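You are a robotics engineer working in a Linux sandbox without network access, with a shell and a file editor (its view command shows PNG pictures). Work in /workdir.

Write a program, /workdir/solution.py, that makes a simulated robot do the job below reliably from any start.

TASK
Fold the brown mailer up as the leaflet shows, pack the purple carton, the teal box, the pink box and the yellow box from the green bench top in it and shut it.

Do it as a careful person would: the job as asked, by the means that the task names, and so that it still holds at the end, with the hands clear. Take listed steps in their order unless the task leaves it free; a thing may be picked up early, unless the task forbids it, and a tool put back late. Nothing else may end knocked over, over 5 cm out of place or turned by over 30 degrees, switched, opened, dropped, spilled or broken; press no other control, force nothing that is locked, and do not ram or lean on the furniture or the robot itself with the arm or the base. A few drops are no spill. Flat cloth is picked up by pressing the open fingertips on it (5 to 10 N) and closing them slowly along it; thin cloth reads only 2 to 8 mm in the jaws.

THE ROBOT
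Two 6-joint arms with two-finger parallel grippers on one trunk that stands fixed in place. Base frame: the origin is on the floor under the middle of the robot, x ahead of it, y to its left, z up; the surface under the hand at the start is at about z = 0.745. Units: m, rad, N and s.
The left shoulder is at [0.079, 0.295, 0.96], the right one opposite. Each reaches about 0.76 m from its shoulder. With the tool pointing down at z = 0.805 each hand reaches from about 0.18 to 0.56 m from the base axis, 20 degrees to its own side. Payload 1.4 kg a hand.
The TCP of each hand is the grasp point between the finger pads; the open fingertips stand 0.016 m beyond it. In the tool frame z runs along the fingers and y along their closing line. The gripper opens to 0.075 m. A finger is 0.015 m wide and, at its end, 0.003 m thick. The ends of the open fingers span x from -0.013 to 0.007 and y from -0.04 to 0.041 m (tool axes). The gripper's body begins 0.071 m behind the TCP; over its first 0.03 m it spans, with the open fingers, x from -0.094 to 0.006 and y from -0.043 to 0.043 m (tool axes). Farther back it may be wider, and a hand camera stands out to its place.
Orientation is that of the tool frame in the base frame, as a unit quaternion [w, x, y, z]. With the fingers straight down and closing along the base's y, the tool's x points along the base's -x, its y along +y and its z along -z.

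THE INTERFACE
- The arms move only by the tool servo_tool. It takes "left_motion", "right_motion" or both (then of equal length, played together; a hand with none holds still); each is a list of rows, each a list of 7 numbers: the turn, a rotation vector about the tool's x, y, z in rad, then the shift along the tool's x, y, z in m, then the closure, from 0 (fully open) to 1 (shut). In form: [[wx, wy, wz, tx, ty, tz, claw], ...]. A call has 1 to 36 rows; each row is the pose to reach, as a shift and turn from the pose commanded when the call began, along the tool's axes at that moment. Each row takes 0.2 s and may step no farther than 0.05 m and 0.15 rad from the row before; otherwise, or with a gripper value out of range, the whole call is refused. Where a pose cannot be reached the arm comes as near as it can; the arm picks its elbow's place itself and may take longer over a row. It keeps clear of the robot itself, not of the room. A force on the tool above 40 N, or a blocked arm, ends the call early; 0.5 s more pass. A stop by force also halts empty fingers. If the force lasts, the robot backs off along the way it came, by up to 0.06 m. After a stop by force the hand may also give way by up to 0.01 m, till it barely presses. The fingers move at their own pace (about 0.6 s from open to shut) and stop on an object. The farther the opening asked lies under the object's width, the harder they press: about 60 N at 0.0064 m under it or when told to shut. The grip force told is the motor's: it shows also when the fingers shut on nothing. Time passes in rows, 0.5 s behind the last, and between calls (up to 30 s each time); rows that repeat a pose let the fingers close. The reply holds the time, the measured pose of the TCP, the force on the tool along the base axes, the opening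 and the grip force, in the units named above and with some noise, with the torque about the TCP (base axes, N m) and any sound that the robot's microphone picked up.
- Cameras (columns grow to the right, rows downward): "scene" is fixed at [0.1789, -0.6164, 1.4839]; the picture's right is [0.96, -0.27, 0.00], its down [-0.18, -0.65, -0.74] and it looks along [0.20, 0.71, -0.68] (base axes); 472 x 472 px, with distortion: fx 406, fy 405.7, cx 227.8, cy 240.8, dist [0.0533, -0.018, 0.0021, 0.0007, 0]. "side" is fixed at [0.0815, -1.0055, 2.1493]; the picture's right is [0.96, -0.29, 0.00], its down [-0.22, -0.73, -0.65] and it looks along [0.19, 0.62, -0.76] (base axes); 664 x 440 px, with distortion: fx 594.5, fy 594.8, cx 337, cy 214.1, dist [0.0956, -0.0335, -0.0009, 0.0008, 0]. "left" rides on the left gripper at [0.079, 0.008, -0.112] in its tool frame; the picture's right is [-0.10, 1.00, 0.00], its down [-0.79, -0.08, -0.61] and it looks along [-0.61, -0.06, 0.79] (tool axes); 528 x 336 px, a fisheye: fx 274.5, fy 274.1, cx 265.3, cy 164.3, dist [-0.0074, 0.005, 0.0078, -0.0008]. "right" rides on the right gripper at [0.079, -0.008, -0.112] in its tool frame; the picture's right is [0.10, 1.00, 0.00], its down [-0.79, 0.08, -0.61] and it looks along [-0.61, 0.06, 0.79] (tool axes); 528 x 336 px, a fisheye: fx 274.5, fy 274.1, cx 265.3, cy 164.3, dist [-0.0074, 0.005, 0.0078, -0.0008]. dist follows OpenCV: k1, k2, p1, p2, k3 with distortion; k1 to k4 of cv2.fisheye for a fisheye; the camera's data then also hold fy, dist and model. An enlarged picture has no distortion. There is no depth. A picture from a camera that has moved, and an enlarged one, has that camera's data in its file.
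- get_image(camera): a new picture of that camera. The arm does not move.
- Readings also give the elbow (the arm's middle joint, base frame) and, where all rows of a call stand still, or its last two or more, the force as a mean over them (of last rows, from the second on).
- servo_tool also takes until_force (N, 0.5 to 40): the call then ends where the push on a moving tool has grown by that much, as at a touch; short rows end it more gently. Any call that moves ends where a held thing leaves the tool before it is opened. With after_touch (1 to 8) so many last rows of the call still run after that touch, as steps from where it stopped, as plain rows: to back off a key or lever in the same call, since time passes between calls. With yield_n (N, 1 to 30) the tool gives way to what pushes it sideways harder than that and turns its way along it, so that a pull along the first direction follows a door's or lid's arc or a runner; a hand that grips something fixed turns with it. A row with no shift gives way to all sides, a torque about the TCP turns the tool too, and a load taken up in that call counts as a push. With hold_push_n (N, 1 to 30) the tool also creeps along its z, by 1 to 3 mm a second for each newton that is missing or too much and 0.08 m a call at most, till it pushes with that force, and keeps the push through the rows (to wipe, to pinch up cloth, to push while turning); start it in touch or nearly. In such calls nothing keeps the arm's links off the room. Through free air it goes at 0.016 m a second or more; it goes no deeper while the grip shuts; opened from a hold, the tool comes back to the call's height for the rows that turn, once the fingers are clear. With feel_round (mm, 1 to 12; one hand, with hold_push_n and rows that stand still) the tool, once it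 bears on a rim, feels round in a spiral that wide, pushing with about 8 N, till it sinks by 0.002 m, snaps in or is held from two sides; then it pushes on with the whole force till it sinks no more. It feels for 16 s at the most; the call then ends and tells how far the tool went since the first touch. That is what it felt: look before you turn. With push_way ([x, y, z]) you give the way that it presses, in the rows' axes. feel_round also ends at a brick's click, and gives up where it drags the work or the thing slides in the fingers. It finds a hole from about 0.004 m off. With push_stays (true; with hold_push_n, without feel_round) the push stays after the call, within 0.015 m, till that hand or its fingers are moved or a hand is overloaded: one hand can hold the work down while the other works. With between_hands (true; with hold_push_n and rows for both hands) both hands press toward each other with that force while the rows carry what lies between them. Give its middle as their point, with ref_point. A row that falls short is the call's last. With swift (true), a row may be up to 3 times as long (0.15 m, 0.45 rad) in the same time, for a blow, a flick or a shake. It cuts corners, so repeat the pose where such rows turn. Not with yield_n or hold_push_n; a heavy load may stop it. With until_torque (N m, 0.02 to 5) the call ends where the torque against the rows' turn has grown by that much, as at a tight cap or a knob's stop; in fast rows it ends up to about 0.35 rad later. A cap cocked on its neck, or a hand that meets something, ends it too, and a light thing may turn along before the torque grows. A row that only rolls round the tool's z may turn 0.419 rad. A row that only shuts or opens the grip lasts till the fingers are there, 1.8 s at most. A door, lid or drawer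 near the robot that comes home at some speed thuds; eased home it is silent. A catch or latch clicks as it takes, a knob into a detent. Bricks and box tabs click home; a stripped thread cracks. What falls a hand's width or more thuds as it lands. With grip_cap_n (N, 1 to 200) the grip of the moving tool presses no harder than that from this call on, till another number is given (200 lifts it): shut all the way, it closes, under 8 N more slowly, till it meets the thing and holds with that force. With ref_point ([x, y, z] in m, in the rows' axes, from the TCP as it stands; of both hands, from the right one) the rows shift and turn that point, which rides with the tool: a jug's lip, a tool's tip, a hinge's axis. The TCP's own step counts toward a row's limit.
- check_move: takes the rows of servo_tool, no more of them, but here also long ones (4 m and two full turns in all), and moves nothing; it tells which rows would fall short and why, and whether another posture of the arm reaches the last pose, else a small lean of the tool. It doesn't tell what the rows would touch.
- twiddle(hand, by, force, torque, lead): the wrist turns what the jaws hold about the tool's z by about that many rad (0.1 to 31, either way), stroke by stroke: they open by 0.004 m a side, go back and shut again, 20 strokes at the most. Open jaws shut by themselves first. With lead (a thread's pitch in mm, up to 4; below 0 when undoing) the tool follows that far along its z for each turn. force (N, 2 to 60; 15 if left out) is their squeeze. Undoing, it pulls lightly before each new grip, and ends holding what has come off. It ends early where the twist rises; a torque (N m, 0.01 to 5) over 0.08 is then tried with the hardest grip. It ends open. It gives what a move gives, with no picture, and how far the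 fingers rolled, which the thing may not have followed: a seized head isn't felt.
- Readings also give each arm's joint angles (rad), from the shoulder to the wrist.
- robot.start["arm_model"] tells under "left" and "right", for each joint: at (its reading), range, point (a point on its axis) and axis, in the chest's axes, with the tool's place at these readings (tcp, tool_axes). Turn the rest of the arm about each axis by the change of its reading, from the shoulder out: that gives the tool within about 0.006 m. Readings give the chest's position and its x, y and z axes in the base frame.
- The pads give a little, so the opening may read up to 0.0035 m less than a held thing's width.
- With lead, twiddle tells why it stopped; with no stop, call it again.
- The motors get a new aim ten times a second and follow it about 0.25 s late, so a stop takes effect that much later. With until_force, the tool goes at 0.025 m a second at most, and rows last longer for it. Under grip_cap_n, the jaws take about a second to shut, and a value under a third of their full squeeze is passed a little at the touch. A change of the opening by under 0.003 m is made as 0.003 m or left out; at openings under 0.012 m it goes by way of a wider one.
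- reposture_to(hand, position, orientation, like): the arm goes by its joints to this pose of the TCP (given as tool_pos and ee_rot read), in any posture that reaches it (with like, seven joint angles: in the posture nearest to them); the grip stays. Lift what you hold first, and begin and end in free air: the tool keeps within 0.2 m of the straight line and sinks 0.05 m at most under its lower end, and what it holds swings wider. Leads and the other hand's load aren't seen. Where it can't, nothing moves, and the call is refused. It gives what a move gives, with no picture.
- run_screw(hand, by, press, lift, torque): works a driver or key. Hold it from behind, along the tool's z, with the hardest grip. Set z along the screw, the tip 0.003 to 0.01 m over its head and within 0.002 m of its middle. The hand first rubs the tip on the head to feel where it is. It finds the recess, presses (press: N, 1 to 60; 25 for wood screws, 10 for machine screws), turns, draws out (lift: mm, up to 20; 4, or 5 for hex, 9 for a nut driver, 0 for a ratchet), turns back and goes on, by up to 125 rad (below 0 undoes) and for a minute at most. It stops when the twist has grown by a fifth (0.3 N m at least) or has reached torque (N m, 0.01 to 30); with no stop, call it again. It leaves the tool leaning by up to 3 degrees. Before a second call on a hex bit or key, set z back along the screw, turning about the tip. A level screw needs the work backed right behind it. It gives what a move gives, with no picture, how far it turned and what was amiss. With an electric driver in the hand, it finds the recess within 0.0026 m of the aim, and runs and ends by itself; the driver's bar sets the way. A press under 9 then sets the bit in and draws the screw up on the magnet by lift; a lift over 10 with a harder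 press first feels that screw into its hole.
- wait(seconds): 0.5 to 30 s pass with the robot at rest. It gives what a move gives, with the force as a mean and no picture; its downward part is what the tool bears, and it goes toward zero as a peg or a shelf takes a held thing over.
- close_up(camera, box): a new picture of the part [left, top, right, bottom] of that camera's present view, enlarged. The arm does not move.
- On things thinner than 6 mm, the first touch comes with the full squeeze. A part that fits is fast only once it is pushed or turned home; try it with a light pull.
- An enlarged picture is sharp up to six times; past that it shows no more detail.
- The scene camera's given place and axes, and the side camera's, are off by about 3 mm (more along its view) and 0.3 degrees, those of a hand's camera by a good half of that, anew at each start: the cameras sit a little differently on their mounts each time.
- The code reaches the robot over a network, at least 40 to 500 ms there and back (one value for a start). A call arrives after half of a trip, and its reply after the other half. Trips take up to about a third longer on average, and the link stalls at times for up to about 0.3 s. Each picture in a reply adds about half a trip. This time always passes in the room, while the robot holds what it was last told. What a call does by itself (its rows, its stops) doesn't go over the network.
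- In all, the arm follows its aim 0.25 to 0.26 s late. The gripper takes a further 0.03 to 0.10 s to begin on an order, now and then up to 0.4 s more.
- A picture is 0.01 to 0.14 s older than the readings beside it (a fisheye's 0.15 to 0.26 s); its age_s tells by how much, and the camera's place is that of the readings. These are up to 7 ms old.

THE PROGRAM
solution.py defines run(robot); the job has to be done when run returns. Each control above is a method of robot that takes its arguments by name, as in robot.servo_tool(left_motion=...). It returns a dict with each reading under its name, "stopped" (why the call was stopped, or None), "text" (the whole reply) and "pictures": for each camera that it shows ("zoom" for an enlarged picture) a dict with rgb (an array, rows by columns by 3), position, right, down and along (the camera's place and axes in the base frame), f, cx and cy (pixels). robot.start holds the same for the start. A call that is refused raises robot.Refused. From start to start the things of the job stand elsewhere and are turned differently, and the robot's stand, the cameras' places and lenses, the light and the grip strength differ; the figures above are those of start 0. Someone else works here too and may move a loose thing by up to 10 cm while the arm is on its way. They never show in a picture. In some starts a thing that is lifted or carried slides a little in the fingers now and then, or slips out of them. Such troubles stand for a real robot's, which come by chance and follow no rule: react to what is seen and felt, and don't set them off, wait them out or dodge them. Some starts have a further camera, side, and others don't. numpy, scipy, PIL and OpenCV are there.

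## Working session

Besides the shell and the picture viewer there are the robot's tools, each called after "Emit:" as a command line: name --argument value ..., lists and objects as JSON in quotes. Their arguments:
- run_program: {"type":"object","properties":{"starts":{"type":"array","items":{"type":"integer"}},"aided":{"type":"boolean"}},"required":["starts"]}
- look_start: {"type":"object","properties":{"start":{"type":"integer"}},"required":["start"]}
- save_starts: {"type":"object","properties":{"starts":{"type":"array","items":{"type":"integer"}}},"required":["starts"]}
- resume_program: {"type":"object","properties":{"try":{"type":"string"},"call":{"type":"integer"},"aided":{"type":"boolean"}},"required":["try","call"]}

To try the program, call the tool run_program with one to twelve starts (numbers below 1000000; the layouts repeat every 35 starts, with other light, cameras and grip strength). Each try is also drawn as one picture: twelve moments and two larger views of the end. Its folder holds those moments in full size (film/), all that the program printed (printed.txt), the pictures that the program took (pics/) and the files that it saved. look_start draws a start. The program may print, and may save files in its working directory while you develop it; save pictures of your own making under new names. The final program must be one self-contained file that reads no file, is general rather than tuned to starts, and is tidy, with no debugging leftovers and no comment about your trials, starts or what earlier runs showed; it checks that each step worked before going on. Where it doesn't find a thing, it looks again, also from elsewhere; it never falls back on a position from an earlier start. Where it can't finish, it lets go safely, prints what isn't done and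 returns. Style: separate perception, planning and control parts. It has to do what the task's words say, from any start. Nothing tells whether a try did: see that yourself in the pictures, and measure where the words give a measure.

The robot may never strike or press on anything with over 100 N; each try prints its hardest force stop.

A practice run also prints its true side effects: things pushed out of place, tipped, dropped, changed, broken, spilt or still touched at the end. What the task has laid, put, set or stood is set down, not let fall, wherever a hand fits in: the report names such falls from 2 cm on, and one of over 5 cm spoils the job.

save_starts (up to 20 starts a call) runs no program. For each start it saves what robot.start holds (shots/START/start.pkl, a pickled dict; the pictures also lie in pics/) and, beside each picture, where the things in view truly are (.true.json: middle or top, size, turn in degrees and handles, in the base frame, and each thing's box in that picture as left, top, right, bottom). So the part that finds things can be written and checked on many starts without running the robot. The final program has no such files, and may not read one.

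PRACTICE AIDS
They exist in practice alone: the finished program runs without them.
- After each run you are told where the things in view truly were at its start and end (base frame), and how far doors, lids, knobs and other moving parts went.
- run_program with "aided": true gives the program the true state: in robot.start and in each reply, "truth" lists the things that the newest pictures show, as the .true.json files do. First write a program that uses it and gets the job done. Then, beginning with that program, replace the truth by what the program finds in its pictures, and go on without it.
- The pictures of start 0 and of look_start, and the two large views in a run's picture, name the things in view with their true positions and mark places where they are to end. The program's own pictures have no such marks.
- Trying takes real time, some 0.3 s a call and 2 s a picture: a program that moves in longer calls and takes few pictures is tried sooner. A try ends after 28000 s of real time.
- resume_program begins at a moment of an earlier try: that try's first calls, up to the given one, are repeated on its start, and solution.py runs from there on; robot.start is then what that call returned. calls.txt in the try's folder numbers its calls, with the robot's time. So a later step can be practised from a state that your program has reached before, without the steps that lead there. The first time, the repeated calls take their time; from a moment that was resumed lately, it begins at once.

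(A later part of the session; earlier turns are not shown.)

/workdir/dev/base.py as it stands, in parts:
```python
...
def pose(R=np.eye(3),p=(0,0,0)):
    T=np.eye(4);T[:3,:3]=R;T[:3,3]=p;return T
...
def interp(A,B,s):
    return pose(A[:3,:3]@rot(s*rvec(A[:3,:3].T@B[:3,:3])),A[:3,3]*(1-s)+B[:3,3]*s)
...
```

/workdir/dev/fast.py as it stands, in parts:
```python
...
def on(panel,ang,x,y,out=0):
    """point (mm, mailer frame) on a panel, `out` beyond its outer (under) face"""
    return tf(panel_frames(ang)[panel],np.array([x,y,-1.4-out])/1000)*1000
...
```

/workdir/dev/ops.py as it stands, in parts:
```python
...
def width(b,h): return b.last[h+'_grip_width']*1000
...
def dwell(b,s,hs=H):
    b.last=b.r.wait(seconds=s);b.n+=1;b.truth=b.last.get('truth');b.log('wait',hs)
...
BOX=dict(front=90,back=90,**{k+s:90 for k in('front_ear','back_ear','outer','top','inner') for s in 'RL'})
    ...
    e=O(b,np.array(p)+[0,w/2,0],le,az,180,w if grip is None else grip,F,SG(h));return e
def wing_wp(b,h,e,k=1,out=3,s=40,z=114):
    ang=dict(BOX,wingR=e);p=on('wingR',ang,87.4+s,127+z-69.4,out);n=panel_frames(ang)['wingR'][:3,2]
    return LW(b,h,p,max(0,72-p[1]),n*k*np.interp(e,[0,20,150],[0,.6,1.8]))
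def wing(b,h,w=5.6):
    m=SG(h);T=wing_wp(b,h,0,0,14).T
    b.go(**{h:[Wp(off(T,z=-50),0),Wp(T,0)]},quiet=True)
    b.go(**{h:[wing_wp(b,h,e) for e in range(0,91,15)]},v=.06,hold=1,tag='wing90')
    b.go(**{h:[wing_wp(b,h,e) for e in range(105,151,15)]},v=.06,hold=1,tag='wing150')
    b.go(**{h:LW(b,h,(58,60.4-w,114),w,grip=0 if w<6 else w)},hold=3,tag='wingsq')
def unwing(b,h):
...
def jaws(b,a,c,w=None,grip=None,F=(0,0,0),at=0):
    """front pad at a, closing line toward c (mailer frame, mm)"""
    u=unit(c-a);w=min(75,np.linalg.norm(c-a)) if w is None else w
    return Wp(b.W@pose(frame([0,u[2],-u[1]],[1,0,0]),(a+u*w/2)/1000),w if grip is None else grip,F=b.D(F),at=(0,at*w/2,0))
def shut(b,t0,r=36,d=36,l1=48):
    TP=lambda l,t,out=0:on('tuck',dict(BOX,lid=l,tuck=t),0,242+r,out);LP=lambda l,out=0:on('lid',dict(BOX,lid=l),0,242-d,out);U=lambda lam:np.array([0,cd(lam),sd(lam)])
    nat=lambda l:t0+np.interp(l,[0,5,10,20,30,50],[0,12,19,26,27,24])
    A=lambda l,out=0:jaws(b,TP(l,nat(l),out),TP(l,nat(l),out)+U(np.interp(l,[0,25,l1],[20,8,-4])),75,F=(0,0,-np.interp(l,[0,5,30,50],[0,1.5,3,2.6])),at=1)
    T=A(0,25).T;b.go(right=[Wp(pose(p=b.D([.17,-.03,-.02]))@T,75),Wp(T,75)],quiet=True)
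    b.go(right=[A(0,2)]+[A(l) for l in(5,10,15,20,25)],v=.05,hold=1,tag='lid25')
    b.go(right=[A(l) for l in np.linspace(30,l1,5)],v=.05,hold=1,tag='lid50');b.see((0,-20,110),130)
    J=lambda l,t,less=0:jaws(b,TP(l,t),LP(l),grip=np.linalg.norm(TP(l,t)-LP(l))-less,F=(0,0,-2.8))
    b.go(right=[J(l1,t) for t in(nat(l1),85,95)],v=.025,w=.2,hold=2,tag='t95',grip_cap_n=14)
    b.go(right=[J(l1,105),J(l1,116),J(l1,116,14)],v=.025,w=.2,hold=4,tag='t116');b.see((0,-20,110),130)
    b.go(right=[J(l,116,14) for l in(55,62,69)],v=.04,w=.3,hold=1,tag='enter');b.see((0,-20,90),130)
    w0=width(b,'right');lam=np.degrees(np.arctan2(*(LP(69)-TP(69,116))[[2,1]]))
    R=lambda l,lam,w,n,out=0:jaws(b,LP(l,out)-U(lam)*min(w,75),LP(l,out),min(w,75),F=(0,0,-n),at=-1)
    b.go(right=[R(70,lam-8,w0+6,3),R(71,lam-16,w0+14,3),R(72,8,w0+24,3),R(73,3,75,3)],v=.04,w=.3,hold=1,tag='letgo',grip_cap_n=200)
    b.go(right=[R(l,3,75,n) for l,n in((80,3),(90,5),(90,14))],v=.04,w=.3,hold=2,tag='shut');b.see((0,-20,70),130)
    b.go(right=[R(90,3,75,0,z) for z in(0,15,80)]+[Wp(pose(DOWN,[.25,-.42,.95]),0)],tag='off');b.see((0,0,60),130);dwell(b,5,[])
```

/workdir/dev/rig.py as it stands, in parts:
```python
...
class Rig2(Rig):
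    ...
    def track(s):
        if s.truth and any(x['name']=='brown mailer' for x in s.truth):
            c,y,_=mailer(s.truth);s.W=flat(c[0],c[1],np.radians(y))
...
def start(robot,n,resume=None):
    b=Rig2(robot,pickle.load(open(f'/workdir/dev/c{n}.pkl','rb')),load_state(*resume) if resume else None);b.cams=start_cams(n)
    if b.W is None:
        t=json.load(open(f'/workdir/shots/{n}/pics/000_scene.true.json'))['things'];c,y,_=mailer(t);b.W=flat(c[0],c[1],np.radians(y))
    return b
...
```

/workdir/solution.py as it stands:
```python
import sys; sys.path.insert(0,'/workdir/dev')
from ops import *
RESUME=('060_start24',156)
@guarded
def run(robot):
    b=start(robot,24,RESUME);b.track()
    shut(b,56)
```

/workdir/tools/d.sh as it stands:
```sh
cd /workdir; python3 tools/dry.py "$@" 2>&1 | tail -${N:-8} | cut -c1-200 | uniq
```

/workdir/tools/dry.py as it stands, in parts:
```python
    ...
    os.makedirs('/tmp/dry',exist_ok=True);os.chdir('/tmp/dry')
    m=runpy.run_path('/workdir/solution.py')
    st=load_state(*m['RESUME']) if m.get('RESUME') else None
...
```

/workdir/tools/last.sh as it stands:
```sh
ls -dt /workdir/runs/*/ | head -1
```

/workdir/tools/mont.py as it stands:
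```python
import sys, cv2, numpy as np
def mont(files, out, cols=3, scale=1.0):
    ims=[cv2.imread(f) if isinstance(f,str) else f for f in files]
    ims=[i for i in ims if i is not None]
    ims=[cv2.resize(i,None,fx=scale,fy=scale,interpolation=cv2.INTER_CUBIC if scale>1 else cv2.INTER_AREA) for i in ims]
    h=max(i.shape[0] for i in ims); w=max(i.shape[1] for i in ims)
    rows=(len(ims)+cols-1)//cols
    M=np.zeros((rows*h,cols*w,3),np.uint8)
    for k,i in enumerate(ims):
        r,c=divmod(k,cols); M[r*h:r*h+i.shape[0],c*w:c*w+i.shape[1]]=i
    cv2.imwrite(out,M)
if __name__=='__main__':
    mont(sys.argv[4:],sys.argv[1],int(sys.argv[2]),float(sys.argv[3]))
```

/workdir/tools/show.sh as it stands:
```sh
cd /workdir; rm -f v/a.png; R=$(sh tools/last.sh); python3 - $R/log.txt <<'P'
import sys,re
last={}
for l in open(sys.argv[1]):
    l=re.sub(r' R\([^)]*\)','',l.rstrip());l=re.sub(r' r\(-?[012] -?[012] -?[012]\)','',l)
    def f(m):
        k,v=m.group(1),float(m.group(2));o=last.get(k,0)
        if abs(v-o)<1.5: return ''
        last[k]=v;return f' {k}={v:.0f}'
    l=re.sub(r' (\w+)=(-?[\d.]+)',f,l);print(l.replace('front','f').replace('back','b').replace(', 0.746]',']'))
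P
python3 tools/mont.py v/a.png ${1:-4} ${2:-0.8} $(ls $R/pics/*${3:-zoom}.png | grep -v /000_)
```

Emit:
resume_program --try "060_start24" --call 156 --aided true

```text
start 24: the program ran to its end; ended at 617 s after 15 calls; force stops 0; side effects: none; picture: runs/063_start24/film.png
truly, at the start (base frame, m): brown mailer middle [0.458, -0.006, 0.746], turned -87.0 degrees; purple carton middle [0.341, -0.218, 0.759], turned -82.0 degrees; brown mailer inside top [0.462, -0.006, 0.748], turned -87.0 degrees; teal box middle [0.63, -0.205, 0.753], turned -29.0 degrees; pink box middle [0.526, 0.39, 0.753], turned -1.0 degrees; yellow box middle [0.625, 0.235, 0.753], turned 108.0 degrees; brown mailer right front ear middle [0.373, -0.132, 0.746], turned to -0.0 degrees (shut 90.0, open 0.0); brown mailer front wall middle [0.366, -0.011, 0.746], turned to 0.0 degrees (shut 90.0, open 0.0); brown mailer right outer wall middle [0.465, -0.139, 0.746], turned to -0.0 degrees (shut 90.0, open 0.0); brown mailer right wall top middle [0.467, -0.176, 0.746], turned to 0.0 degrees (shut 90.0, open 0.0); brown mailer left front ear middle [0.36, 0.11, 0.746], turned to -0.0 degrees (shut 90.0, open 0.0); brown mailer right inner wall middle [0.469, -0.213, 0.746], turned to 0.0 degrees (shut 90.0, open 0.0); brown mailer left outer wall middle [0.451, 0.126, 0.746], turned to -0.0 degrees (shut 90.0, open 0.0); brown mailer right back ear middle [0.556, -0.123, 0.746], turned to 0.0 degrees (shut 90.0, open 0.0); brown mailer back wall middle [0.551, -0.001, 0.746], turned to -0.0 degrees (shut 90.0, open 0.0); brown mailer left inner wall middle [0.447, 0.2, 0.746], turned to 0.0 degrees (shut 90.0, open 0.0)
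truly, at the end (base frame, m): brown mailer middle [0.392, 0.008, 0.746], turned -89.0 degrees; purple carton middle [0.29, -0.232, 0.759], turned -87.0 degrees; brown mailer inside top [0.396, 0.008, 0.748], turned -89.0 degrees; teal box middle [0.63, -0.205, 0.753], turned -29.0 degrees; pink box middle [0.526, 0.39, 0.753], turned -1.0 degrees; yellow box middle [0.617, 0.301, 0.753], turned 62.0 degrees; brown mailer left wall top middle [0.39, 0.103, 0.815], turned to 81.3 degrees (shut 90.0, open 0.0); brown mailer left lid wing middle [0.387, 0.089, 0.829], turned to 103.1 degrees (shut 90.0, open 0.0); brown mailer left outer wall middle [0.39, 0.107, 0.781], turned to 89.7 degrees (shut 90.0, open 0.0); brown mailer left inner wall middle [0.39, 0.1, 0.782], turned to 98.1 degrees (shut 90.0, open 0.0); brown mailer tuck flap middle [0.327, 0.007, 0.878], turned to 44.7 degrees (shut 90.0, open 0.0); brown mailer lid middle [0.403, 0.008, 0.848], turned to 52.7 degrees (shut 90.0, open 0.0); brown mailer front wall middle [0.334, 0.007, 0.78], turned to 91.0 degrees (shut 90.0, open 0.0); brown mailer back wall middle [0.45, 0.009, 0.781], turned to 91.1 degrees (shut 90.0, open 0.0); brown mailer right lid wing middle [0.39, -0.073, 0.829], turned to 102.8 degrees (shut 90.0, open 0.0); brown mailer right wall top middle [0.394, -0.087, 0.815], turned to 78.7 degrees (shut 90.0, open 0.0)
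truly, parts that move: brown mailer right front ear turns from 90 (shut) to 0 (open) degrees: -0 at the start, -0 to 89.5 on the way, 89.5 at the end; brown mailer front wall turns from 90 (shut) to 0 (open) degrees: 0 at the start, 0 to 91.1 on the way, 91 at the end; brown mailer right outer wall turns from 90 (shut) to 0 (open) degrees: -0 at the start, -0 to 89.7 on the way, 89.7 at the end; brown mailer right wall top turns from 90 (shut) to 0 (open) degrees: 0 at the start, 0 to 78.7 on the way, 78.7 at the end; brown mailer left front ear turns from 90 (shut) to 0 (open) degrees: -0 at the start, -0 to 89.5 on the way, 89.5 at the end; brown mailer right inner wall turns from 90 (shut) to 0 (open) degrees: 0 at the start, 0 to 100.6 on the way, 100.6 at the end; brown mailer left outer wall turns from 90 (shut) to 0 (open) degrees: -0 at the start, -0 to 89.7 on the way, 89.7 at the end; brown mailer right back ear turns from 90 (shut) to 0 (open) degrees: 0 at the start, 0 to 0 on the way, 0 at the end
```

```bash
cd /workdir; sh tools/show.sh 3 .9
```

```text
#158 lid25 r(1 13 168) e(1 -0 -2) F(-0.1 0.2 -1.7) w74.8 | [0.386, 0.002, 0.747] -87.0 0 b=91 f=90 Llid_wing=103 Lwall_top=81 lid=23 Rinner=101 Rlid_wing=103 Router=90 Rwall_top=79 tuck_flap=83
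#159 lid50 r(4 -23 122) e(4 -5 -1) F(-0.3 0.6 -0.5) w75.0 | [0.388, 0.002] -87.0 0 lid=42 tuck_flap=81
#161 t95 r(4 -32 116) e(4 -8 -5) F(-0.2 0.7 -1.1) w50.8 | [0.383, 0.001] -87.0 0 lid=52 Rf_ear=90 tuck_flap=87
#162 t116 r(5 -27 112) e(5 -9 -6) F(0.1 0.1 -0.3) w25.7 | [0.404, 0.003] -87.0 0 lid=63 tuck_flap=71
#164 enter r(4 -39 77) e(4 -9 -9) F(-0.1 1.3 -1.8) w25.3 | [0.405, 0.003] -87.0 0 Lf_ear=90 lid=82 tuck_flap=62
#166 letgo r(3 -58 89) e(3 -4 -3) F(0.0 -0.4 -1.6) w74.6 | [0.398, 0.004] -88.0 0 lid=76 tuck_flap=56
#167 shut r(-4 -62 70) e(-4 -5 1) F(0.7 -1.3 -15.9) w74.8 | [0.398, 0.004] -88.0 0 f=91 lid=87 tuck_flap=39
#169 off r(416 -158 205) e(2 1 0) F(0.0 0.0 -0.9) w0.0 | [0.392, 0.008] -89.0 0 Linner=98 Louter=90 lid=53 tuck_flap=45
#171 wait
```

View /workdir/v/a.png

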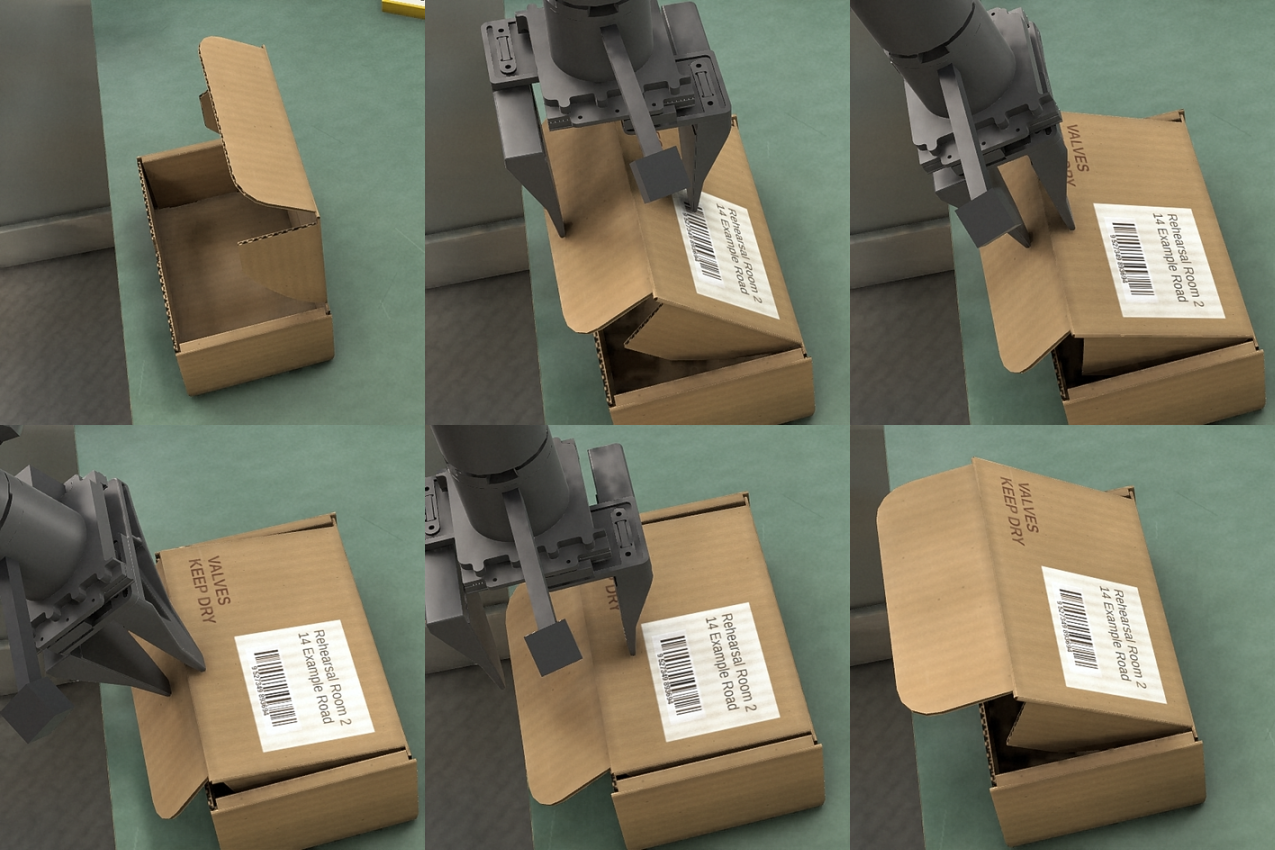

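```bash
cd /workdir; python3 - <<'E'
s=open('dev/ops.py').read()
s=s[:s.index('def shut(')]
s=s.replace("s=40,z=114","s=40,z=108").replace("(58,60.4-w,114)","(62,60.4-w,108)")
s+='''def shut(b,t0,r=42,l1=38,w1=65):
    TP=lambda l,t,r,out=0:on('tuck',dict(BOX,lid=l,tuck=t),0,242+r,out);LP=lambda l,d,out=0:on('lid',dict(BOX,lid=l),0,242-d,out);U=lambda lam:np.array([0,cd(lam),sd(lam)])
    nat=lambda l:t0+np.interp(l,[0,5,10,20,30,50],[0,12,19,26,27,24])
    def A(l,out=0,n=0):
        a=TP(l,nat(l),r+6*l/l1,out);return jaws(b,a,a+U(np.interp(l,[0,20,l1],[16,7,0])),w1,F=(0,0,-n-np.interp(l,[0,5,30,50],[0,1.5,3,2.6])),at=1)
    T=A(0,25).T;b.go(right=[Wp(pose(p=b.D([.17,-.03,-.02]))@T,w1),Wp(T,w1)],quiet=True)
    b.go(right=[A(0,2)]+[A(l) for l in np.linspace(5,l1,8)]+[A(l1,0,1)],v=.05,hold=1,tag='lid');b.see((0,-20,110),130)
    e=A(l1,0,1);e.w=30;b.go(right=e,hold=5,tag='squeeze',grip_cap_n=14);b.see((0,-20,110),130);w0=width(b,'right')
    if w0<36: raise Abort
    r=d=w0/2/sd(32.5);J=lambda l:jaws(b,TP(l,115,r),LP(l,d),grip=30,F=(0,0,-3))
    b.go(right=[J(l) for l in(42,50,58,66,69)],v=.04,w=.3,hold=1,tag='enter');b.see((0,-20,90),130)
    lam=69+57.5-90;R=lambda l,lam,w,n,out=0:jaws(b,LP(l,d,out)-U(lam)*min(w,75),LP(l,d,out),min(w,75),F=(0,0,-n),at=-1)
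    b.go(right=[R(70,lam-8,w0+4,3),R(71,lam-16,w0+10,3),R(72,8,w0+18,3),R(73,0,75,3)],v=.04,w=.3,hold=1,tag='letgo',grip_cap_n=200)
    b.go(right=[R(l,0,75,n) for l,n in((80,3),(90,5),(90,14))],v=.04,w=.3,hold=2,tag='shut');b.see((0,-20,70),130)
    b.go(right=[R(90,0,75,0,z) for z in(0,15,80)]+[Wp(pose(DOWN,[.25,-.42,.95]),0)],tag='off');b.see((0,0,60),130);dwell(b,5,[])
'''
open('dev/ops.py','w').write(s)
s=open('runs/060_start24/solution.py').read()
s=s[:s.index('def lid(b)')]
s=s.replace("[0,30,90,115],[0,2.6,4.2,4.7]","[0,30,90,130],[0,2.6,3.8,4.6]").replace("[0,30,60,90,113]","[0,45,90,125]").replace("np.interp(t,[0,113],[38,15])","np.interp(t,[0,90,125],[38,20,30])").replace("range(105,39,-13)","range(115,45,-13)").replace("(t-62)/51","(t-68)/57")
s=s.replace("b.see((0,30,130),170)\n    drop","\n    drop").replace("wing(b,'right');b.see((0,30,130),170)","wing(b,'right')")
s+="    shut(b,b.ang().get('tuck_flap',68))\n"
open('solution.py','w').write(s)
E
N=14 sh tools/d.sh 24
```

```text
#156 squeeze r(2 -18 118) e(2 -2 -11) r(-1 -1 -0) F(0.0 -0.0 0.1) R(0 0 0) w30.0  click
```

```bash
cd /workdir; sed -i 's/    if w0<36: raise Abort/    if w0<36 and b.truth: raise Abort\n    w0=max(w0,44)/' dev/ops.py; N=14 sh tools/d.sh 24
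```

```text
#165 wait  click
```

Emit:
resume_program --try "058_start24" --call 124 --aided true

```text
start 24: the program ran to its end; ended at 570 s after 28 calls; force stops 0; side effects: none; picture: runs/064_start24/film.png
truly, at the start (base frame, m): brown mailer middle [0.458, -0.006, 0.746], turned -87.0 degrees; purple carton middle [0.341, -0.218, 0.759], turned -82.0 degrees; brown mailer inside top [0.462, -0.006, 0.748], turned -87.0 degrees; teal box middle [0.63, -0.205, 0.753], turned -29.0 degrees; pink box middle [0.526, 0.39, 0.753], turned -1.0 degrees; yellow box middle [0.625, 0.235, 0.753], turned 108.0 degrees; brown mailer right front ear middle [0.373, -0.132, 0.746], turned to -0.0 degrees (shut 90.0, open 0.0); brown mailer front wall middle [0.366, -0.011, 0.746], turned to 0.0 degrees (shut 90.0, open 0.0); brown mailer right outer wall middle [0.465, -0.139, 0.746], turned to -0.0 degrees (shut 90.0, open 0.0); brown mailer right wall top middle [0.467, -0.176, 0.746], turned to 0.0 degrees (shut 90.0, open 0.0); brown mailer left front ear middle [0.36, 0.11, 0.746], turned to -0.0 degrees (shut 90.0, open 0.0); brown mailer right inner wall middle [0.469, -0.213, 0.746], turned to 0.0 degrees (shut 90.0, open 0.0); brown mailer left outer wall middle [0.451, 0.126, 0.746], turned to -0.0 degrees (shut 90.0, open 0.0); brown mailer right back ear middle [0.556, -0.123, 0.746], turned to 0.0 degrees (shut 90.0, open 0.0); brown mailer back wall middle [0.551, -0.001, 0.746], turned to -0.0 degrees (shut 90.0, open 0.0); brown mailer left inner wall middle [0.447, 0.2, 0.746], turned to 0.0 degrees (shut 90.0, open 0.0)
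truly, at the end (base frame, m): brown mailer middle [0.39, 0.012, 0.746], turned -86.0 degrees; purple carton middle [0.29, -0.232, 0.759], turned -87.0 degrees; brown mailer inside top [0.394, 0.012, 0.748], turned -86.0 degrees; teal box middle [0.63, -0.205, 0.753], turned -29.0 degrees; pink box middle [0.526, 0.39, 0.753], turned -1.0 degrees; yellow box middle [0.617, 0.301, 0.753], turned 62.0 degrees; brown mailer left wall top middle [0.384, 0.107, 0.815], turned to 81.2 degrees (shut 90.0, open 0.0); brown mailer left lid wing middle [0.419, 0.095, 0.872], turned to 103.3 degrees (shut 90.0, open 0.0); brown mailer left front ear middle [0.351, 0.105, 0.779], turned to 89.5 degrees (shut 90.0, open 0.0); brown mailer left outer wall middle [0.384, 0.11, 0.781], turned to 89.7 degrees (shut 90.0, open 0.0); brown mailer left inner wall middle [0.384, 0.103, 0.782], turned to 98.1 degrees (shut 90.0, open 0.0); brown mailer tuck flap middle [0.421, 0.014, 0.942], turned to 64.4 degrees (shut 90.0, open 0.0); brown mailer front wall middle [0.331, 0.008, 0.78], turned to 89.5 degrees (shut 90.0, open 0.0); brown mailer lid middle [0.449, 0.015, 0.872], turned to 0.7 degrees (shut 90.0, open 0.0); brown mailer back wall middle [0.449, 0.015, 0.781], turned to 89.7 degrees (shut 90.0, open 0.0); brown mailer right lid wing middle [0.429, -0.067, 0.872], turned to 103.3 degrees (shut 90.0, open 0.0)
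truly, parts that move: brown mailer right front ear turns from 90 (shut) to 0 (open) degrees: -0 at the start, -0 to 90 on the way, 89.5 at the end; brown mailer front wall turns from 90 (shut) to 0 (open) degrees: 0 at the start, 0 to 89.5 on the way, 89.5 at the end; brown mailer right outer wall turns from 90 (shut) to 0 (open) degrees: -0 at the start, -0 to 90.3 on the way, 89.7 at the end; brown mailer right wall top turns from 90 (shut) to 0 (open) degrees: 0 at the start, 0 to 79.7 on the way, 78.7 at the end; brown mailer left front ear turns from 90 (shut) to 0 (open) degrees: -0 at the start, -0 to 89.5 on the way, 89.5 at the end; brown mailer right inner wall turns from 90 (shut) to 0 (open) degrees: 0 at the start, 0 to 100.9 on the way, 100.6 at the end; brown mailer left outer wall turns from 90 (shut) to 0 (open) degrees: -0 at the start, -0 to 89.7 on the way, 89.7 at the end; brown mailer right back ear turns from 90 (shut) to 0 (open) degrees: 0 at the start, 0 to 0 on the way, 0 at the end
```

```bash
cd /workdir; sh tools/show.sh 4 .7
```

```text
#126 grip r(96 -12 42) e(1 -2 -3) F(0.9 -1.0 3.4) w8.8 | [0.368, -0.005, 0.747] -90.0 0 b=89 f=89 Linner=98 Lwall_top=81 Rf_ear=90 Rinner=101 Router=90 Rwall_top=79
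#127 move r(95 -15 41) e(-0 -4 -1) F(0.8 -0.7 -5.9) w8.8 | [0.377, -0.002, 0.747] -89.0 0
#129 wing90 l(-94 49 106) e(-2 3 -2) F(1.4 -0.6 0.4) w53.0 | [0.374, -0.004, 0.747] -87.0 0 Llid_wing=78 Louter=90
#130 wing150 l(-57 56 106) e(-2 2 -2) F(1.0 1.1 0.8) w36.5 | [0.374, -0.004, 0.748] -87.0 1 Llid_wing=152 lid=-3
#131 wingsq l(-58 55 106) e(4 -3 -2) F(-3.4 -1.0 2.7) w5.7 | [0.376, -0.004, 0.747] -88.0 0 Llid_wing=172 lid=2
#132 drop r(266 -79 171) e(-1 3 1) F(0.2 -0.4 0.1) w29.7 | [0.378, -0.001, 0.747] -87.0 0 tuck_flap=-2
#133 down l(-58 57 106) e(1 -2 -2) F(0.0 0.6 -6.5) w5.7 | [0.377, -0.001, 0.747] -87.0 0
#135 push 45 x0.0 r(-22 34 223) e(-2 6 1) F(0.5 -3.6 -1.8) w0.0 | [0.377, 0.0, 0.747] -87.0 0 tuck_flap=42
#136 push 90 x0.6 r(-16 11 180) e(4 -0 -8) F(0.5 -1.4 -0.7) w0.0 | [0.377, 0.0, 0.747] -87.0 0 tuck_flap=95
#137 push 125 x-1.1 r(-15 15 159) e(5 -2 -1) F(-0.2 1.7 -1.9) w0.0 | [0.377, 0.0, 0.747] -87.0 0 tuck_flap=119
#140 tuckoff r(151 27 239) e(1 2 5) F(-0.6 1.2 -2.4) w0.0 | [0.377, 0.0, 0.747] -87.0 0 Lf_ear=90 tuck_flap=65
#142 wing90 r(96 48 106) e(4 3 -2) F(-2.5 -0.3 -0.1) w53.2 | [0.374, 0.001, 0.747] -89.0 0 Rlid_wing=76
#143 wing150 r(60 57 106) e(5 3 -2) F(-2.5 1.3 -0.4) w36.7 | [0.375, 0.001, 0.747] -88.0 0 Rlid_wing=149
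#144 wingsq r(60 57 107) e(-2 -1 -1) F(1.4 -0.5 1.3) w5.5 | [0.377, 0.0, 0.747] -88.0 0 Rlid_wing=172
#147 unwing l(-158 49 126) e(-0 0 -1) F(-0.1 -0.6 0.1) w45.8 | [0.381, -0.003, 0.747] -89.0 0 Llid_wing=104
#150 unwing r(162 56 128) e(5 7 1) F(-2.0 -0.6 -1.5) w45.3 | [0.39, 0.012] -86.0 0 Rlid_wing=103
#152 rest l(-262 -71 150) e(1 1 -0) F(-0.2 -0.0 -0.9) w0.0 r(418 -169 202) e(-3 0 -3) F(0.3 -0.3 2.1) w0.0 | [0.39, 0.012] -86.0 0
!! reach  right 0.0053 [ 0.86  0.99  0.27  1.54  1.78 -0.81]
```

View /workdir/v/a.png

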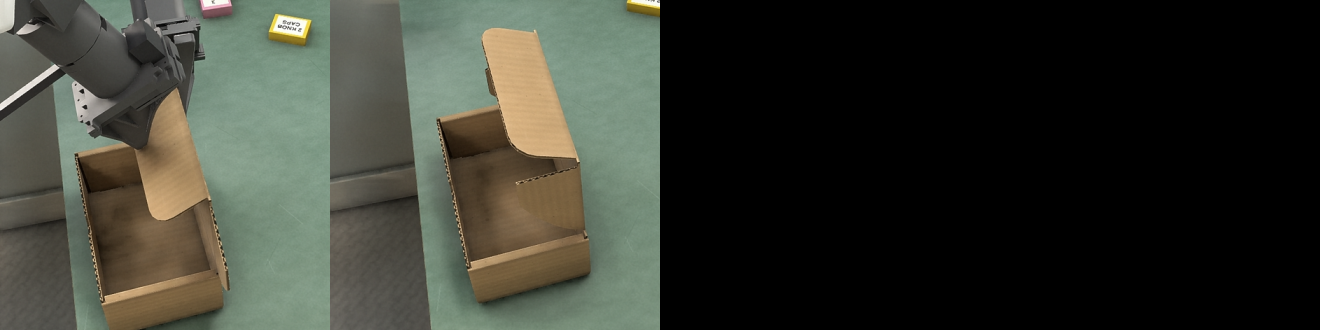

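```bash
cd /workdir; sed -i 's/np.interp(l,\[0,20,l1\],\[16,7,0\])/np.interp(l,[0,20,l1],[23,10,0])/' dev/ops.py; cat > solution.py <<'E'
import sys; sys.path.insert(0,'/workdir/dev')
from ops import *
RESUME=('064_start24',152)
@guarded
def run(robot):
    b=start(robot,24,RESUME);b.track()
    shut(b,64.4)
E
N=14 sh tools/d.sh 24
```

```text
#165 wait  click
```

Emit:
resume_program --try "064_start24" --call 152 --aided true

```text
start 24: the program ran to its end; ended at 609 s after 13 calls; force stops 0; side effects: post valve on the floor; post box lid is still touched; post box right side is still touched; post box flap is still touched; picture: runs/065_start24/film.png
truly, at the start (base frame, m): brown mailer middle [0.458, -0.006, 0.746], turned -87.0 degrees; purple carton middle [0.341, -0.218, 0.759], turned -82.0 degrees; brown mailer inside top [0.462, -0.006, 0.748], turned -87.0 degrees; teal box middle [0.63, -0.205, 0.753], turned -29.0 degrees; pink box middle [0.526, 0.39, 0.753], turned -1.0 degrees; yellow box middle [0.625, 0.235, 0.753], turned 108.0 degrees; brown mailer right front ear middle [0.373, -0.132, 0.746], turned to -0.0 degrees (shut 90.0, open 0.0); brown mailer front wall middle [0.366, -0.011, 0.746], turned to 0.0 degrees (shut 90.0, open 0.0); brown mailer right outer wall middle [0.465, -0.139, 0.746], turned to -0.0 degrees (shut 90.0, open 0.0); brown mailer right wall top middle [0.467, -0.176, 0.746], turned to 0.0 degrees (shut 90.0, open 0.0); brown mailer left front ear middle [0.36, 0.11, 0.746], turned to -0.0 degrees (shut 90.0, open 0.0); brown mailer right inner wall middle [0.469, -0.213, 0.746], turned to 0.0 degrees (shut 90.0, open 0.0); brown mailer left outer wall middle [0.451, 0.126,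 0.746], turned to -0.0 degrees (shut 90.0, open 0.0); brown mailer right back ear middle [0.556, -0.123, 0.746], turned to 0.0 degrees (shut 90.0, open 0.0); brown mailer back wall middle [0.551, -0.001, 0.746], turned to -0.0 degrees (shut 90.0, open 0.0); brown mailer left inner wall middle [0.447, 0.2, 0.746], turned to 0.0 degrees (shut 90.0, open 0.0)
truly, at the end (base frame, m): brown mailer middle [0.26, -0.37, 0.822], turned 180.0 degrees; purple carton middle [0.178, -0.257, 0.014], turned -148.0 degrees; brown mailer inside top [0.26, -0.374, 0.823], turned 180.0 degrees; teal box middle [0.63, -0.205, 0.753], turned -29.0 degrees; pink box middle [0.526, 0.39, 0.753], turned -1.0 degrees; yellow box middle [0.617, 0.301, 0.753], turned 62.0 degrees; brown mailer tuck flap middle [0.259, -0.424, 1.007], turned to 67.7 degrees (shut 90.0, open 0.0); brown mailer lid middle [0.259, -0.446, 0.935], turned to 4.8 degrees (shut 90.0, open 0.0); brown mailer right lid wing middle [0.178, -0.421, 0.937], turned to 102.8 degrees (shut 90.0, open 0.0); brown mailer left lid wing middle [0.341, -0.421, 0.939], turned to 101.9 degrees (shut 90.0, open 0.0); brown mailer back wall middle [0.26, -0.434, 0.845], turned to 89.9 degrees (shut 90.0, open 0.0); brown mailer right wall top middle [0.164, -0.382, 0.889], turned to 78.3 degrees (shut 90.0, open 0.0); brown mailer left wall top middle [0.355, -0.382, 0.89], turned to 81.3 degrees (shut 90.0, open 0.0); brown mailer front wall middle [0.26, -0.318, 0.866], turned to 89.5 degrees (shut 90.0, open 0.0); brown mailer right inner wall middle [0.168, -0.376, 0.856], turned to 101.0 degrees (shut 90.0, open 0.0); brown mailer left inner wall middle [0.351, -0.376, 0.858], turned to 98.1 degrees (shut 90.0, open 0.0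)
truly, parts that move: brown mailer right front ear turns from 90 (shut) to 0 (open) degrees: -0 at the start, -0 to 90 on the way, 89.5 at the end; brown mailer front wall turns from 90 (shut) to 0 (open) degrees: 0 at the start, 0 to 89.5 on the way, 89.5 at the end; brown mailer right outer wall turns from 90 (shut) to 0 (open) degrees: -0 at the start, -0 to 90.3 on the way, 89.7 at the end; brown mailer right wall top turns from 90 (shut) to 0 (open) degrees: 0 at the start, 0 to 79.7 on the way, 78.3 at the end; brown mailer left front ear turns from 90 (shut) to 0 (open) degrees: -0 at the start, -0 to 89.5 on the way, 89.5 at the end; brown mailer right inner wall turns from 90 (shut) to 0 (open) degrees: 0 at the start, 0 to 101 on the way, 101 at the end; brown mailer left outer wall turns from 90 (shut) to 0 (open) degrees: -0 at the start, -0 to 89.7 on the way, 89.7 at the end; brown mailer right back ear turns from 90 (shut) to 0 (open) degrees: 0 at the start, 0 to 0 on the way, 0 at the end
```

```bash
cd /workdir; sh tools/show.sh 3 .8
```

```text
#154 lid r(3 -19 122) e(3 -1 -9) F(-0.1 -0.3 0.4) w64.9 | [0.347, 0.01] -87.0 0 b=91 f=90 Llid_wing=103 Lwall_top=81 lid=4 Rinner=101 Rlid_wing=103 Router=90 Rwall_top=79 tuck_flap=68
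#156 squeeze r(4 -20 122) e(4 -2 -9) F(-0.2 -0.3 0.7) w54.3 | [0.331, 0.008, 0.747] -87.0 0 lid=-4 tuck_flap=77
#158 enter r(-0 -12 113) e(-0 11 36) r(6 0 -1) F(-2.1 4.2 -12.1) w53.7 | [0.331, 0.01, 0.748] -87.0 1 lid=18 tuck_flap=102
#160 letgo r(-3 -20 101) e(-3 20 12) r(5 1 -0) F(-0.4 -2.3 -7.2) w75.0 | [0.347, 0.012] -86.0 0 lid=1 tuck_flap=92
#161 shut r(-8 -19 97) e(-8 24 26) r(7 1 0) F(-0.8 -1.9 -24.5) w75.0 | [0.347, 0.012, 0.751] -86.0 4 lid=8
#163 off r(425 -164 203) e(4 6 -2) F(-0.5 -0.7 0.9) w51.3 | [0.261, -0.369, 0.821] 180.0 10 Linner=98 lid=5 tuck_flap=68 heard: thud, thud
#165 wait | [0.26, -0.37, 0.822] 180.0 10
```

View /workdir/v/a.png

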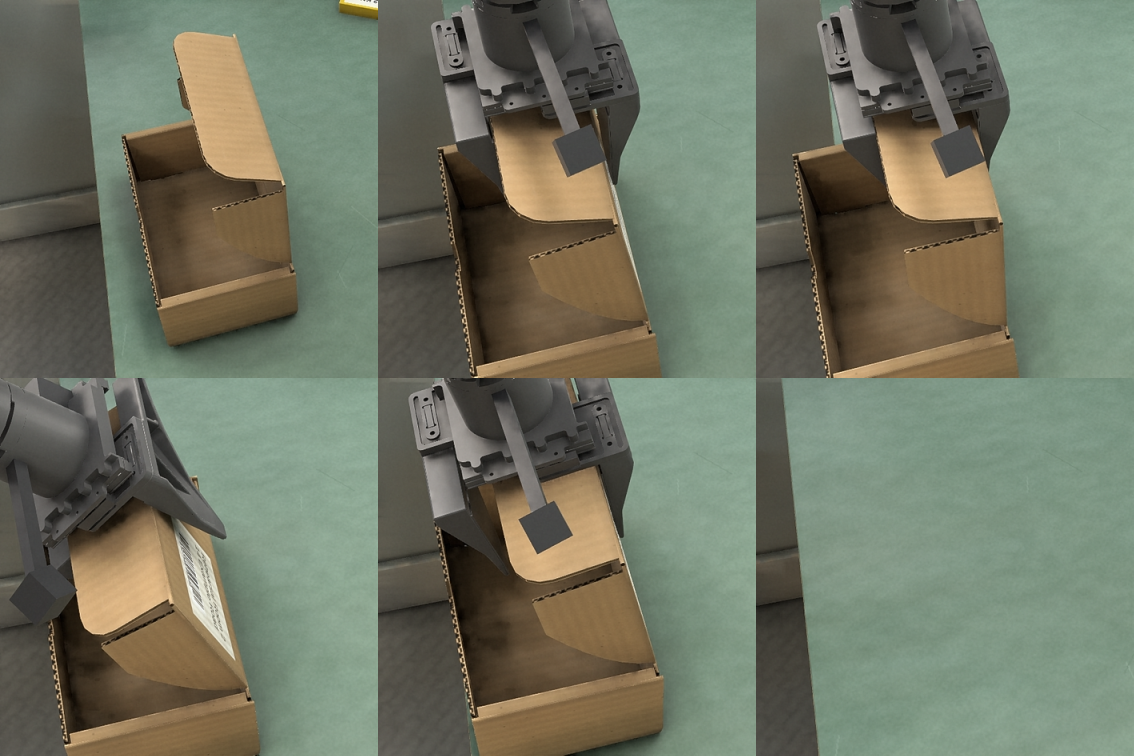

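```bash
cd /workdir; ls runs/065_start24/film/ | head -20; tail -15 runs/065_start24/calls.txt | cut -c1-120
```

```text
00_494s.png
01_494s.png
02_520s.png
03_520s.png
04_520s.png
05_548s.png
06_548s.png
07_581s.png
08_581s.png
09_581s.png
10_609s.png
11_609s.png
151 569.1 s servo_tool
152 569.7 s close_up
153 575.2 s servo_tool
154 580.6 s servo_tool
155 581.0 s close_up
156 584.1 s servo_tool
157 584.6 s close_up
158 588.8 s servo_tool
159 589.2 s close_up
160 593.2 s servo_tool
161 595.6 s servo_tool
162 596.1 s close_up
163 601.7 s servo_tool
164 602.2 s close_up
165 608.3 s wait
```

```bash
cd /workdir; python3 - <<'E'
s=open('dev/ops.py').read()
s=s[:s.index('def shut(')]
s+='''def shut(b,t0,r=40,w1=68):
    TP=lambda l,t,r,out=0:on('tuck',dict(BOX,lid=l,tuck=t),0,242+r,out);LP=lambda l,d,out=0:on('lid',dict(BOX,lid=l),0,242-d,out);U=lambda lam:np.array([0,cd(lam),sd(lam)])
    def A(l,t,lam,n,out=0,w=w1):
        a=TP(l,t,r,out);return jaws(b,a,a+U(lam),w,F=(0,n*.2*l/30,-n),at=1)
    T=A(0,t0,23,0,22).T;b.go(right=[Wp(pose(p=b.D([.17,-.01,0]))@T,w1),Wp(T,w1)],tag='over')
    b.go(right=[A(0,t0,23,0,2),A(3,88,20,2),A(8,102,16,3)],v=.05,hold=1,tag='lid8');b.see((0,10,130),130)
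    b.go(right=[A(15,108,12,3.5),A(24,110,6,3.5),A(32,110,2,3.5)],v=.05,hold=1,tag='lid32');b.see((0,-20,110),130)
    e=A(32,110,2,3.5,w=52);e.w=25;b.go(right=e,hold=5,tag='squeeze',grip_cap_n=14);b.see((0,-20,110),130);w0=width(b,'right')
    if w0<32 and b.truth: raise Abort
    w0=max(w0,40)
    r=d=w0/2/sd(32.5);J=lambda l:jaws(b,TP(l,115,r),LP(l,d),grip=25,F=(0,0,-3))
    b.go(right=[J(l) for l in(40,50,58,66,69)],v=.04,w=.3,hold=1,tag='enter');b.see((0,-20,90),130)
    lam=69+57.5-90;R=lambda l,lam,w,n,out=0:jaws(b,LP(l,d,out)-U(lam)*min(w,75),LP(l,d,out),min(w,75),F=(0,0,-n),at=-1)
    b.go(right=[R(70,lam-8,w0+4,3),R(71,lam-16,w0+10,3),R(72,8,w0+18,3),R(73,0,75,3)],v=.04,w=.3,hold=1,tag='letgo',grip_cap_n=200)
    b.go(right=[R(l,0,75,n) for l,n in((80,3),(90,5),(90,14))],v=.04,w=.3,hold=2,tag='shut');b.see((0,-20,70),130)
    b.go(right=[R(90,0,75,0,z) for z in(0,15,120)]+[Wp(pose(DOWN,[.25,-.42,.95]),75)],tag='off');b.see((0,0,60),130);dwell(b,5,[])
'''
open('dev/ops.py','w').write(s)
E
N=14 sh tools/d.sh 24
```

```text
#167 wait  click
```

Emit:
resume_program --try "064_start24" --call 152 --aided true

```text
start 24: the program ran to its end; ended at 608 s after 15 calls; force stops 0; side effects: none; picture: runs/066_start24/film.png
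truly, at the start (base frame, m): brown mailer middle [0.458, -0.006, 0.746], turned -87.0 degrees; purple carton middle [0.341, -0.218, 0.759], turned -82.0 degrees; brown mailer inside top [0.462, -0.006, 0.748], turned -87.0 degrees; teal box middle [0.63, -0.205, 0.753], turned -29.0 degrees; pink box middle [0.526, 0.39, 0.753], turned -1.0 degrees; yellow box middle [0.625, 0.235, 0.753], turned 108.0 degrees; brown mailer right front ear middle [0.373, -0.132, 0.746], turned to -0.0 degrees (shut 90.0, open 0.0); brown mailer front wall middle [0.366, -0.011, 0.746], turned to 0.0 degrees (shut 90.0, open 0.0); brown mailer right outer wall middle [0.465, -0.139, 0.746], turned to -0.0 degrees (shut 90.0, open 0.0); brown mailer right wall top middle [0.467, -0.176, 0.746], turned to 0.0 degrees (shut 90.0, open 0.0); brown mailer left front ear middle [0.36, 0.11, 0.746], turned to -0.0 degrees (shut 90.0, open 0.0); brown mailer right inner wall middle [0.469, -0.213, 0.746], turned to 0.0 degrees (shut 90.0, open 0.0); brown mailer left outer wall middle [0.451, 0.126, 0.746], turned to -0.0 degrees (shut 90.0, open 0.0); brown mailer right back ear middle [0.556, -0.123, 0.746], turned to 0.0 degrees (shut 90.0, open 0.0); brown mailer back wall middle [0.551, -0.001, 0.746], turned to -0.0 degrees (shut 90.0, open 0.0); brown mailer left inner wall middle [0.447, 0.2, 0.746], turned to 0.0 degrees (shut 90.0, open 0.0)
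truly, at the end (base frame, m): brown mailer middle [0.338, 0.014, 0.746], turned -87.0 degrees; purple carton middle [0.29, -0.232, 0.759], turned -87.0 degrees; brown mailer inside top [0.342, 0.014, 0.748], turned -87.0 degrees; teal box middle [0.63, -0.205, 0.753], turned -29.0 degrees; pink box middle [0.526, 0.39, 0.753], turned -1.0 degrees; yellow box middle [0.617, 0.301, 0.753], turned 62.0 degrees; brown mailer left lid wing middle [0.354, 0.096, 0.864], turned to 103.0 degrees (shut 90.0, open 0.0); brown mailer left wall top middle [0.334, 0.109, 0.815], turned to 81.3 degrees (shut 90.0, open 0.0); brown mailer left outer wall middle [0.333, 0.112, 0.781], turned to 89.7 degrees (shut 90.0, open 0.0); brown mailer left front ear middle [0.301, 0.107, 0.779], turned to 89.5 degrees (shut 90.0, open 0.0); brown mailer left inner wall middle [0.334, 0.105, 0.782], turned to 98.1 degrees (shut 90.0, open 0.0); brown mailer tuck flap middle [0.338, 0.014, 0.933], turned to 60.4 degrees (shut 90.0, open 0.0); brown mailer lid middle [0.382, 0.016, 0.87], turned to 13.7 degrees (shut 90.0, open 0.0); brown mailer front wall middle [0.279, 0.011, 0.78], turned to 89.5 degrees (shut 90.0, open 0.0); brown mailer back wall middle [0.397, 0.016, 0.781], turned to 90.9 degrees (shut 90.0, open 0.0); brown mailer right lid wing middle [0.362, -0.067, 0.864], turned to 102.8 degrees (shut 90.0, open 0.0)
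truly, parts that move: brown mailer right front ear turns from 90 (shut) to 0 (open) degrees: -0 at the start, -0 to -0 on the way, -0 at the end; brown mailer front wall turns from 90 (shut) to 0 (open) degrees: 0 at the start, 0 to 89.5 on the way, 89.5 at the end; brown mailer right outer wall turns from 90 (shut) to 0 (open) degrees: -0 at the start, -0 to 89.7 on the way, 89.7 at the end; brown mailer right wall top turns from 90 (shut) to 0 (open) degrees: 0 at the start, 0 to 78.7 on the way, 78.6 at the end; brown mailer left front ear turns from 90 (shut) to 0 (open) degrees: -0 at the start, -0 to 89.5 on the way, 89.5 at the end; brown mailer right inner wall turns from 90 (shut) to 0 (open) degrees: 0 at the start, 0 to 100.7 on the way, 100.7 at the end; brown mailer left outer wall turns from 90 (shut) to 0 (open) degrees: -0 at the start, -0 to 89.7 on the way, 89.7 at the end; brown mailer right back ear turns from 90 (shut) to 0 (open) degrees: 0 at the start, 0 to 0 on the way, 0 at the end
```

```bash
cd /workdir; sh tools/show.sh 4 .7
```

```text
#153 over r(-7 68 235) e(-7 4 -1) F(1.0 -0.9 0.0) w68.2 | [0.39, 0.012] -86.0 0 b=90 Lf_ear=90 Linner=98 Llid_wing=103 Louter=90 Lwall_top=81 Rlid_wing=103 Rwall_top=79 tuck_flap=64
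#154 lid8 r(5 34 176) e(5 -4 -4) F(-0.3 -0.0 -0.8) w68.0 | [0.39, 0.012] -86.0 0 f=90 lid=10 Rinner=101 Router=90 tuck_flap=100
#156 lid32 r(1 9 130) e(1 3 -7) F(0.1 -0.1 -0.1) w68.2 | [0.376, 0.012] -86.0 0 lid=2 tuck_flap=65
#158 squeeze r(1 0 123) e(1 2 -14) F(0.5 -1.1 3.6) w53.0 | [0.351, 0.009, 0.748] -87.0 1 lid=-2 tuck_flap=76
#160 enter r(-1 -16 98) e(-2 8 20) r(5 1 -1) F(-0.8 1.9 -9.1) w53.0 | [0.366, 0.014, 0.747] -87.0 0 lid=36
#162 letgo r(-6 -25 98) e(-6 16 8) r(4 1 0) F(0.2 -2.0 -5.8) w75.0 | [0.351, 0.015] -87.0 0 lid=15 tuck_flap=78
#163 shut r(-9 -28 95) e(-9 16 24) r(6 2 0) F(-0.3 -1.2 -23.9) w75.0 | [0.351, 0.015, 0.747] -87.0 0 lid=17
#165 off r(420 -173 204) e(-1 -3 -1) F(0.0 0.4 -0.0) w75.0 | [0.338, 0.014] -87.0 0 lid=14 tuck_flap=60
#167 wait
```

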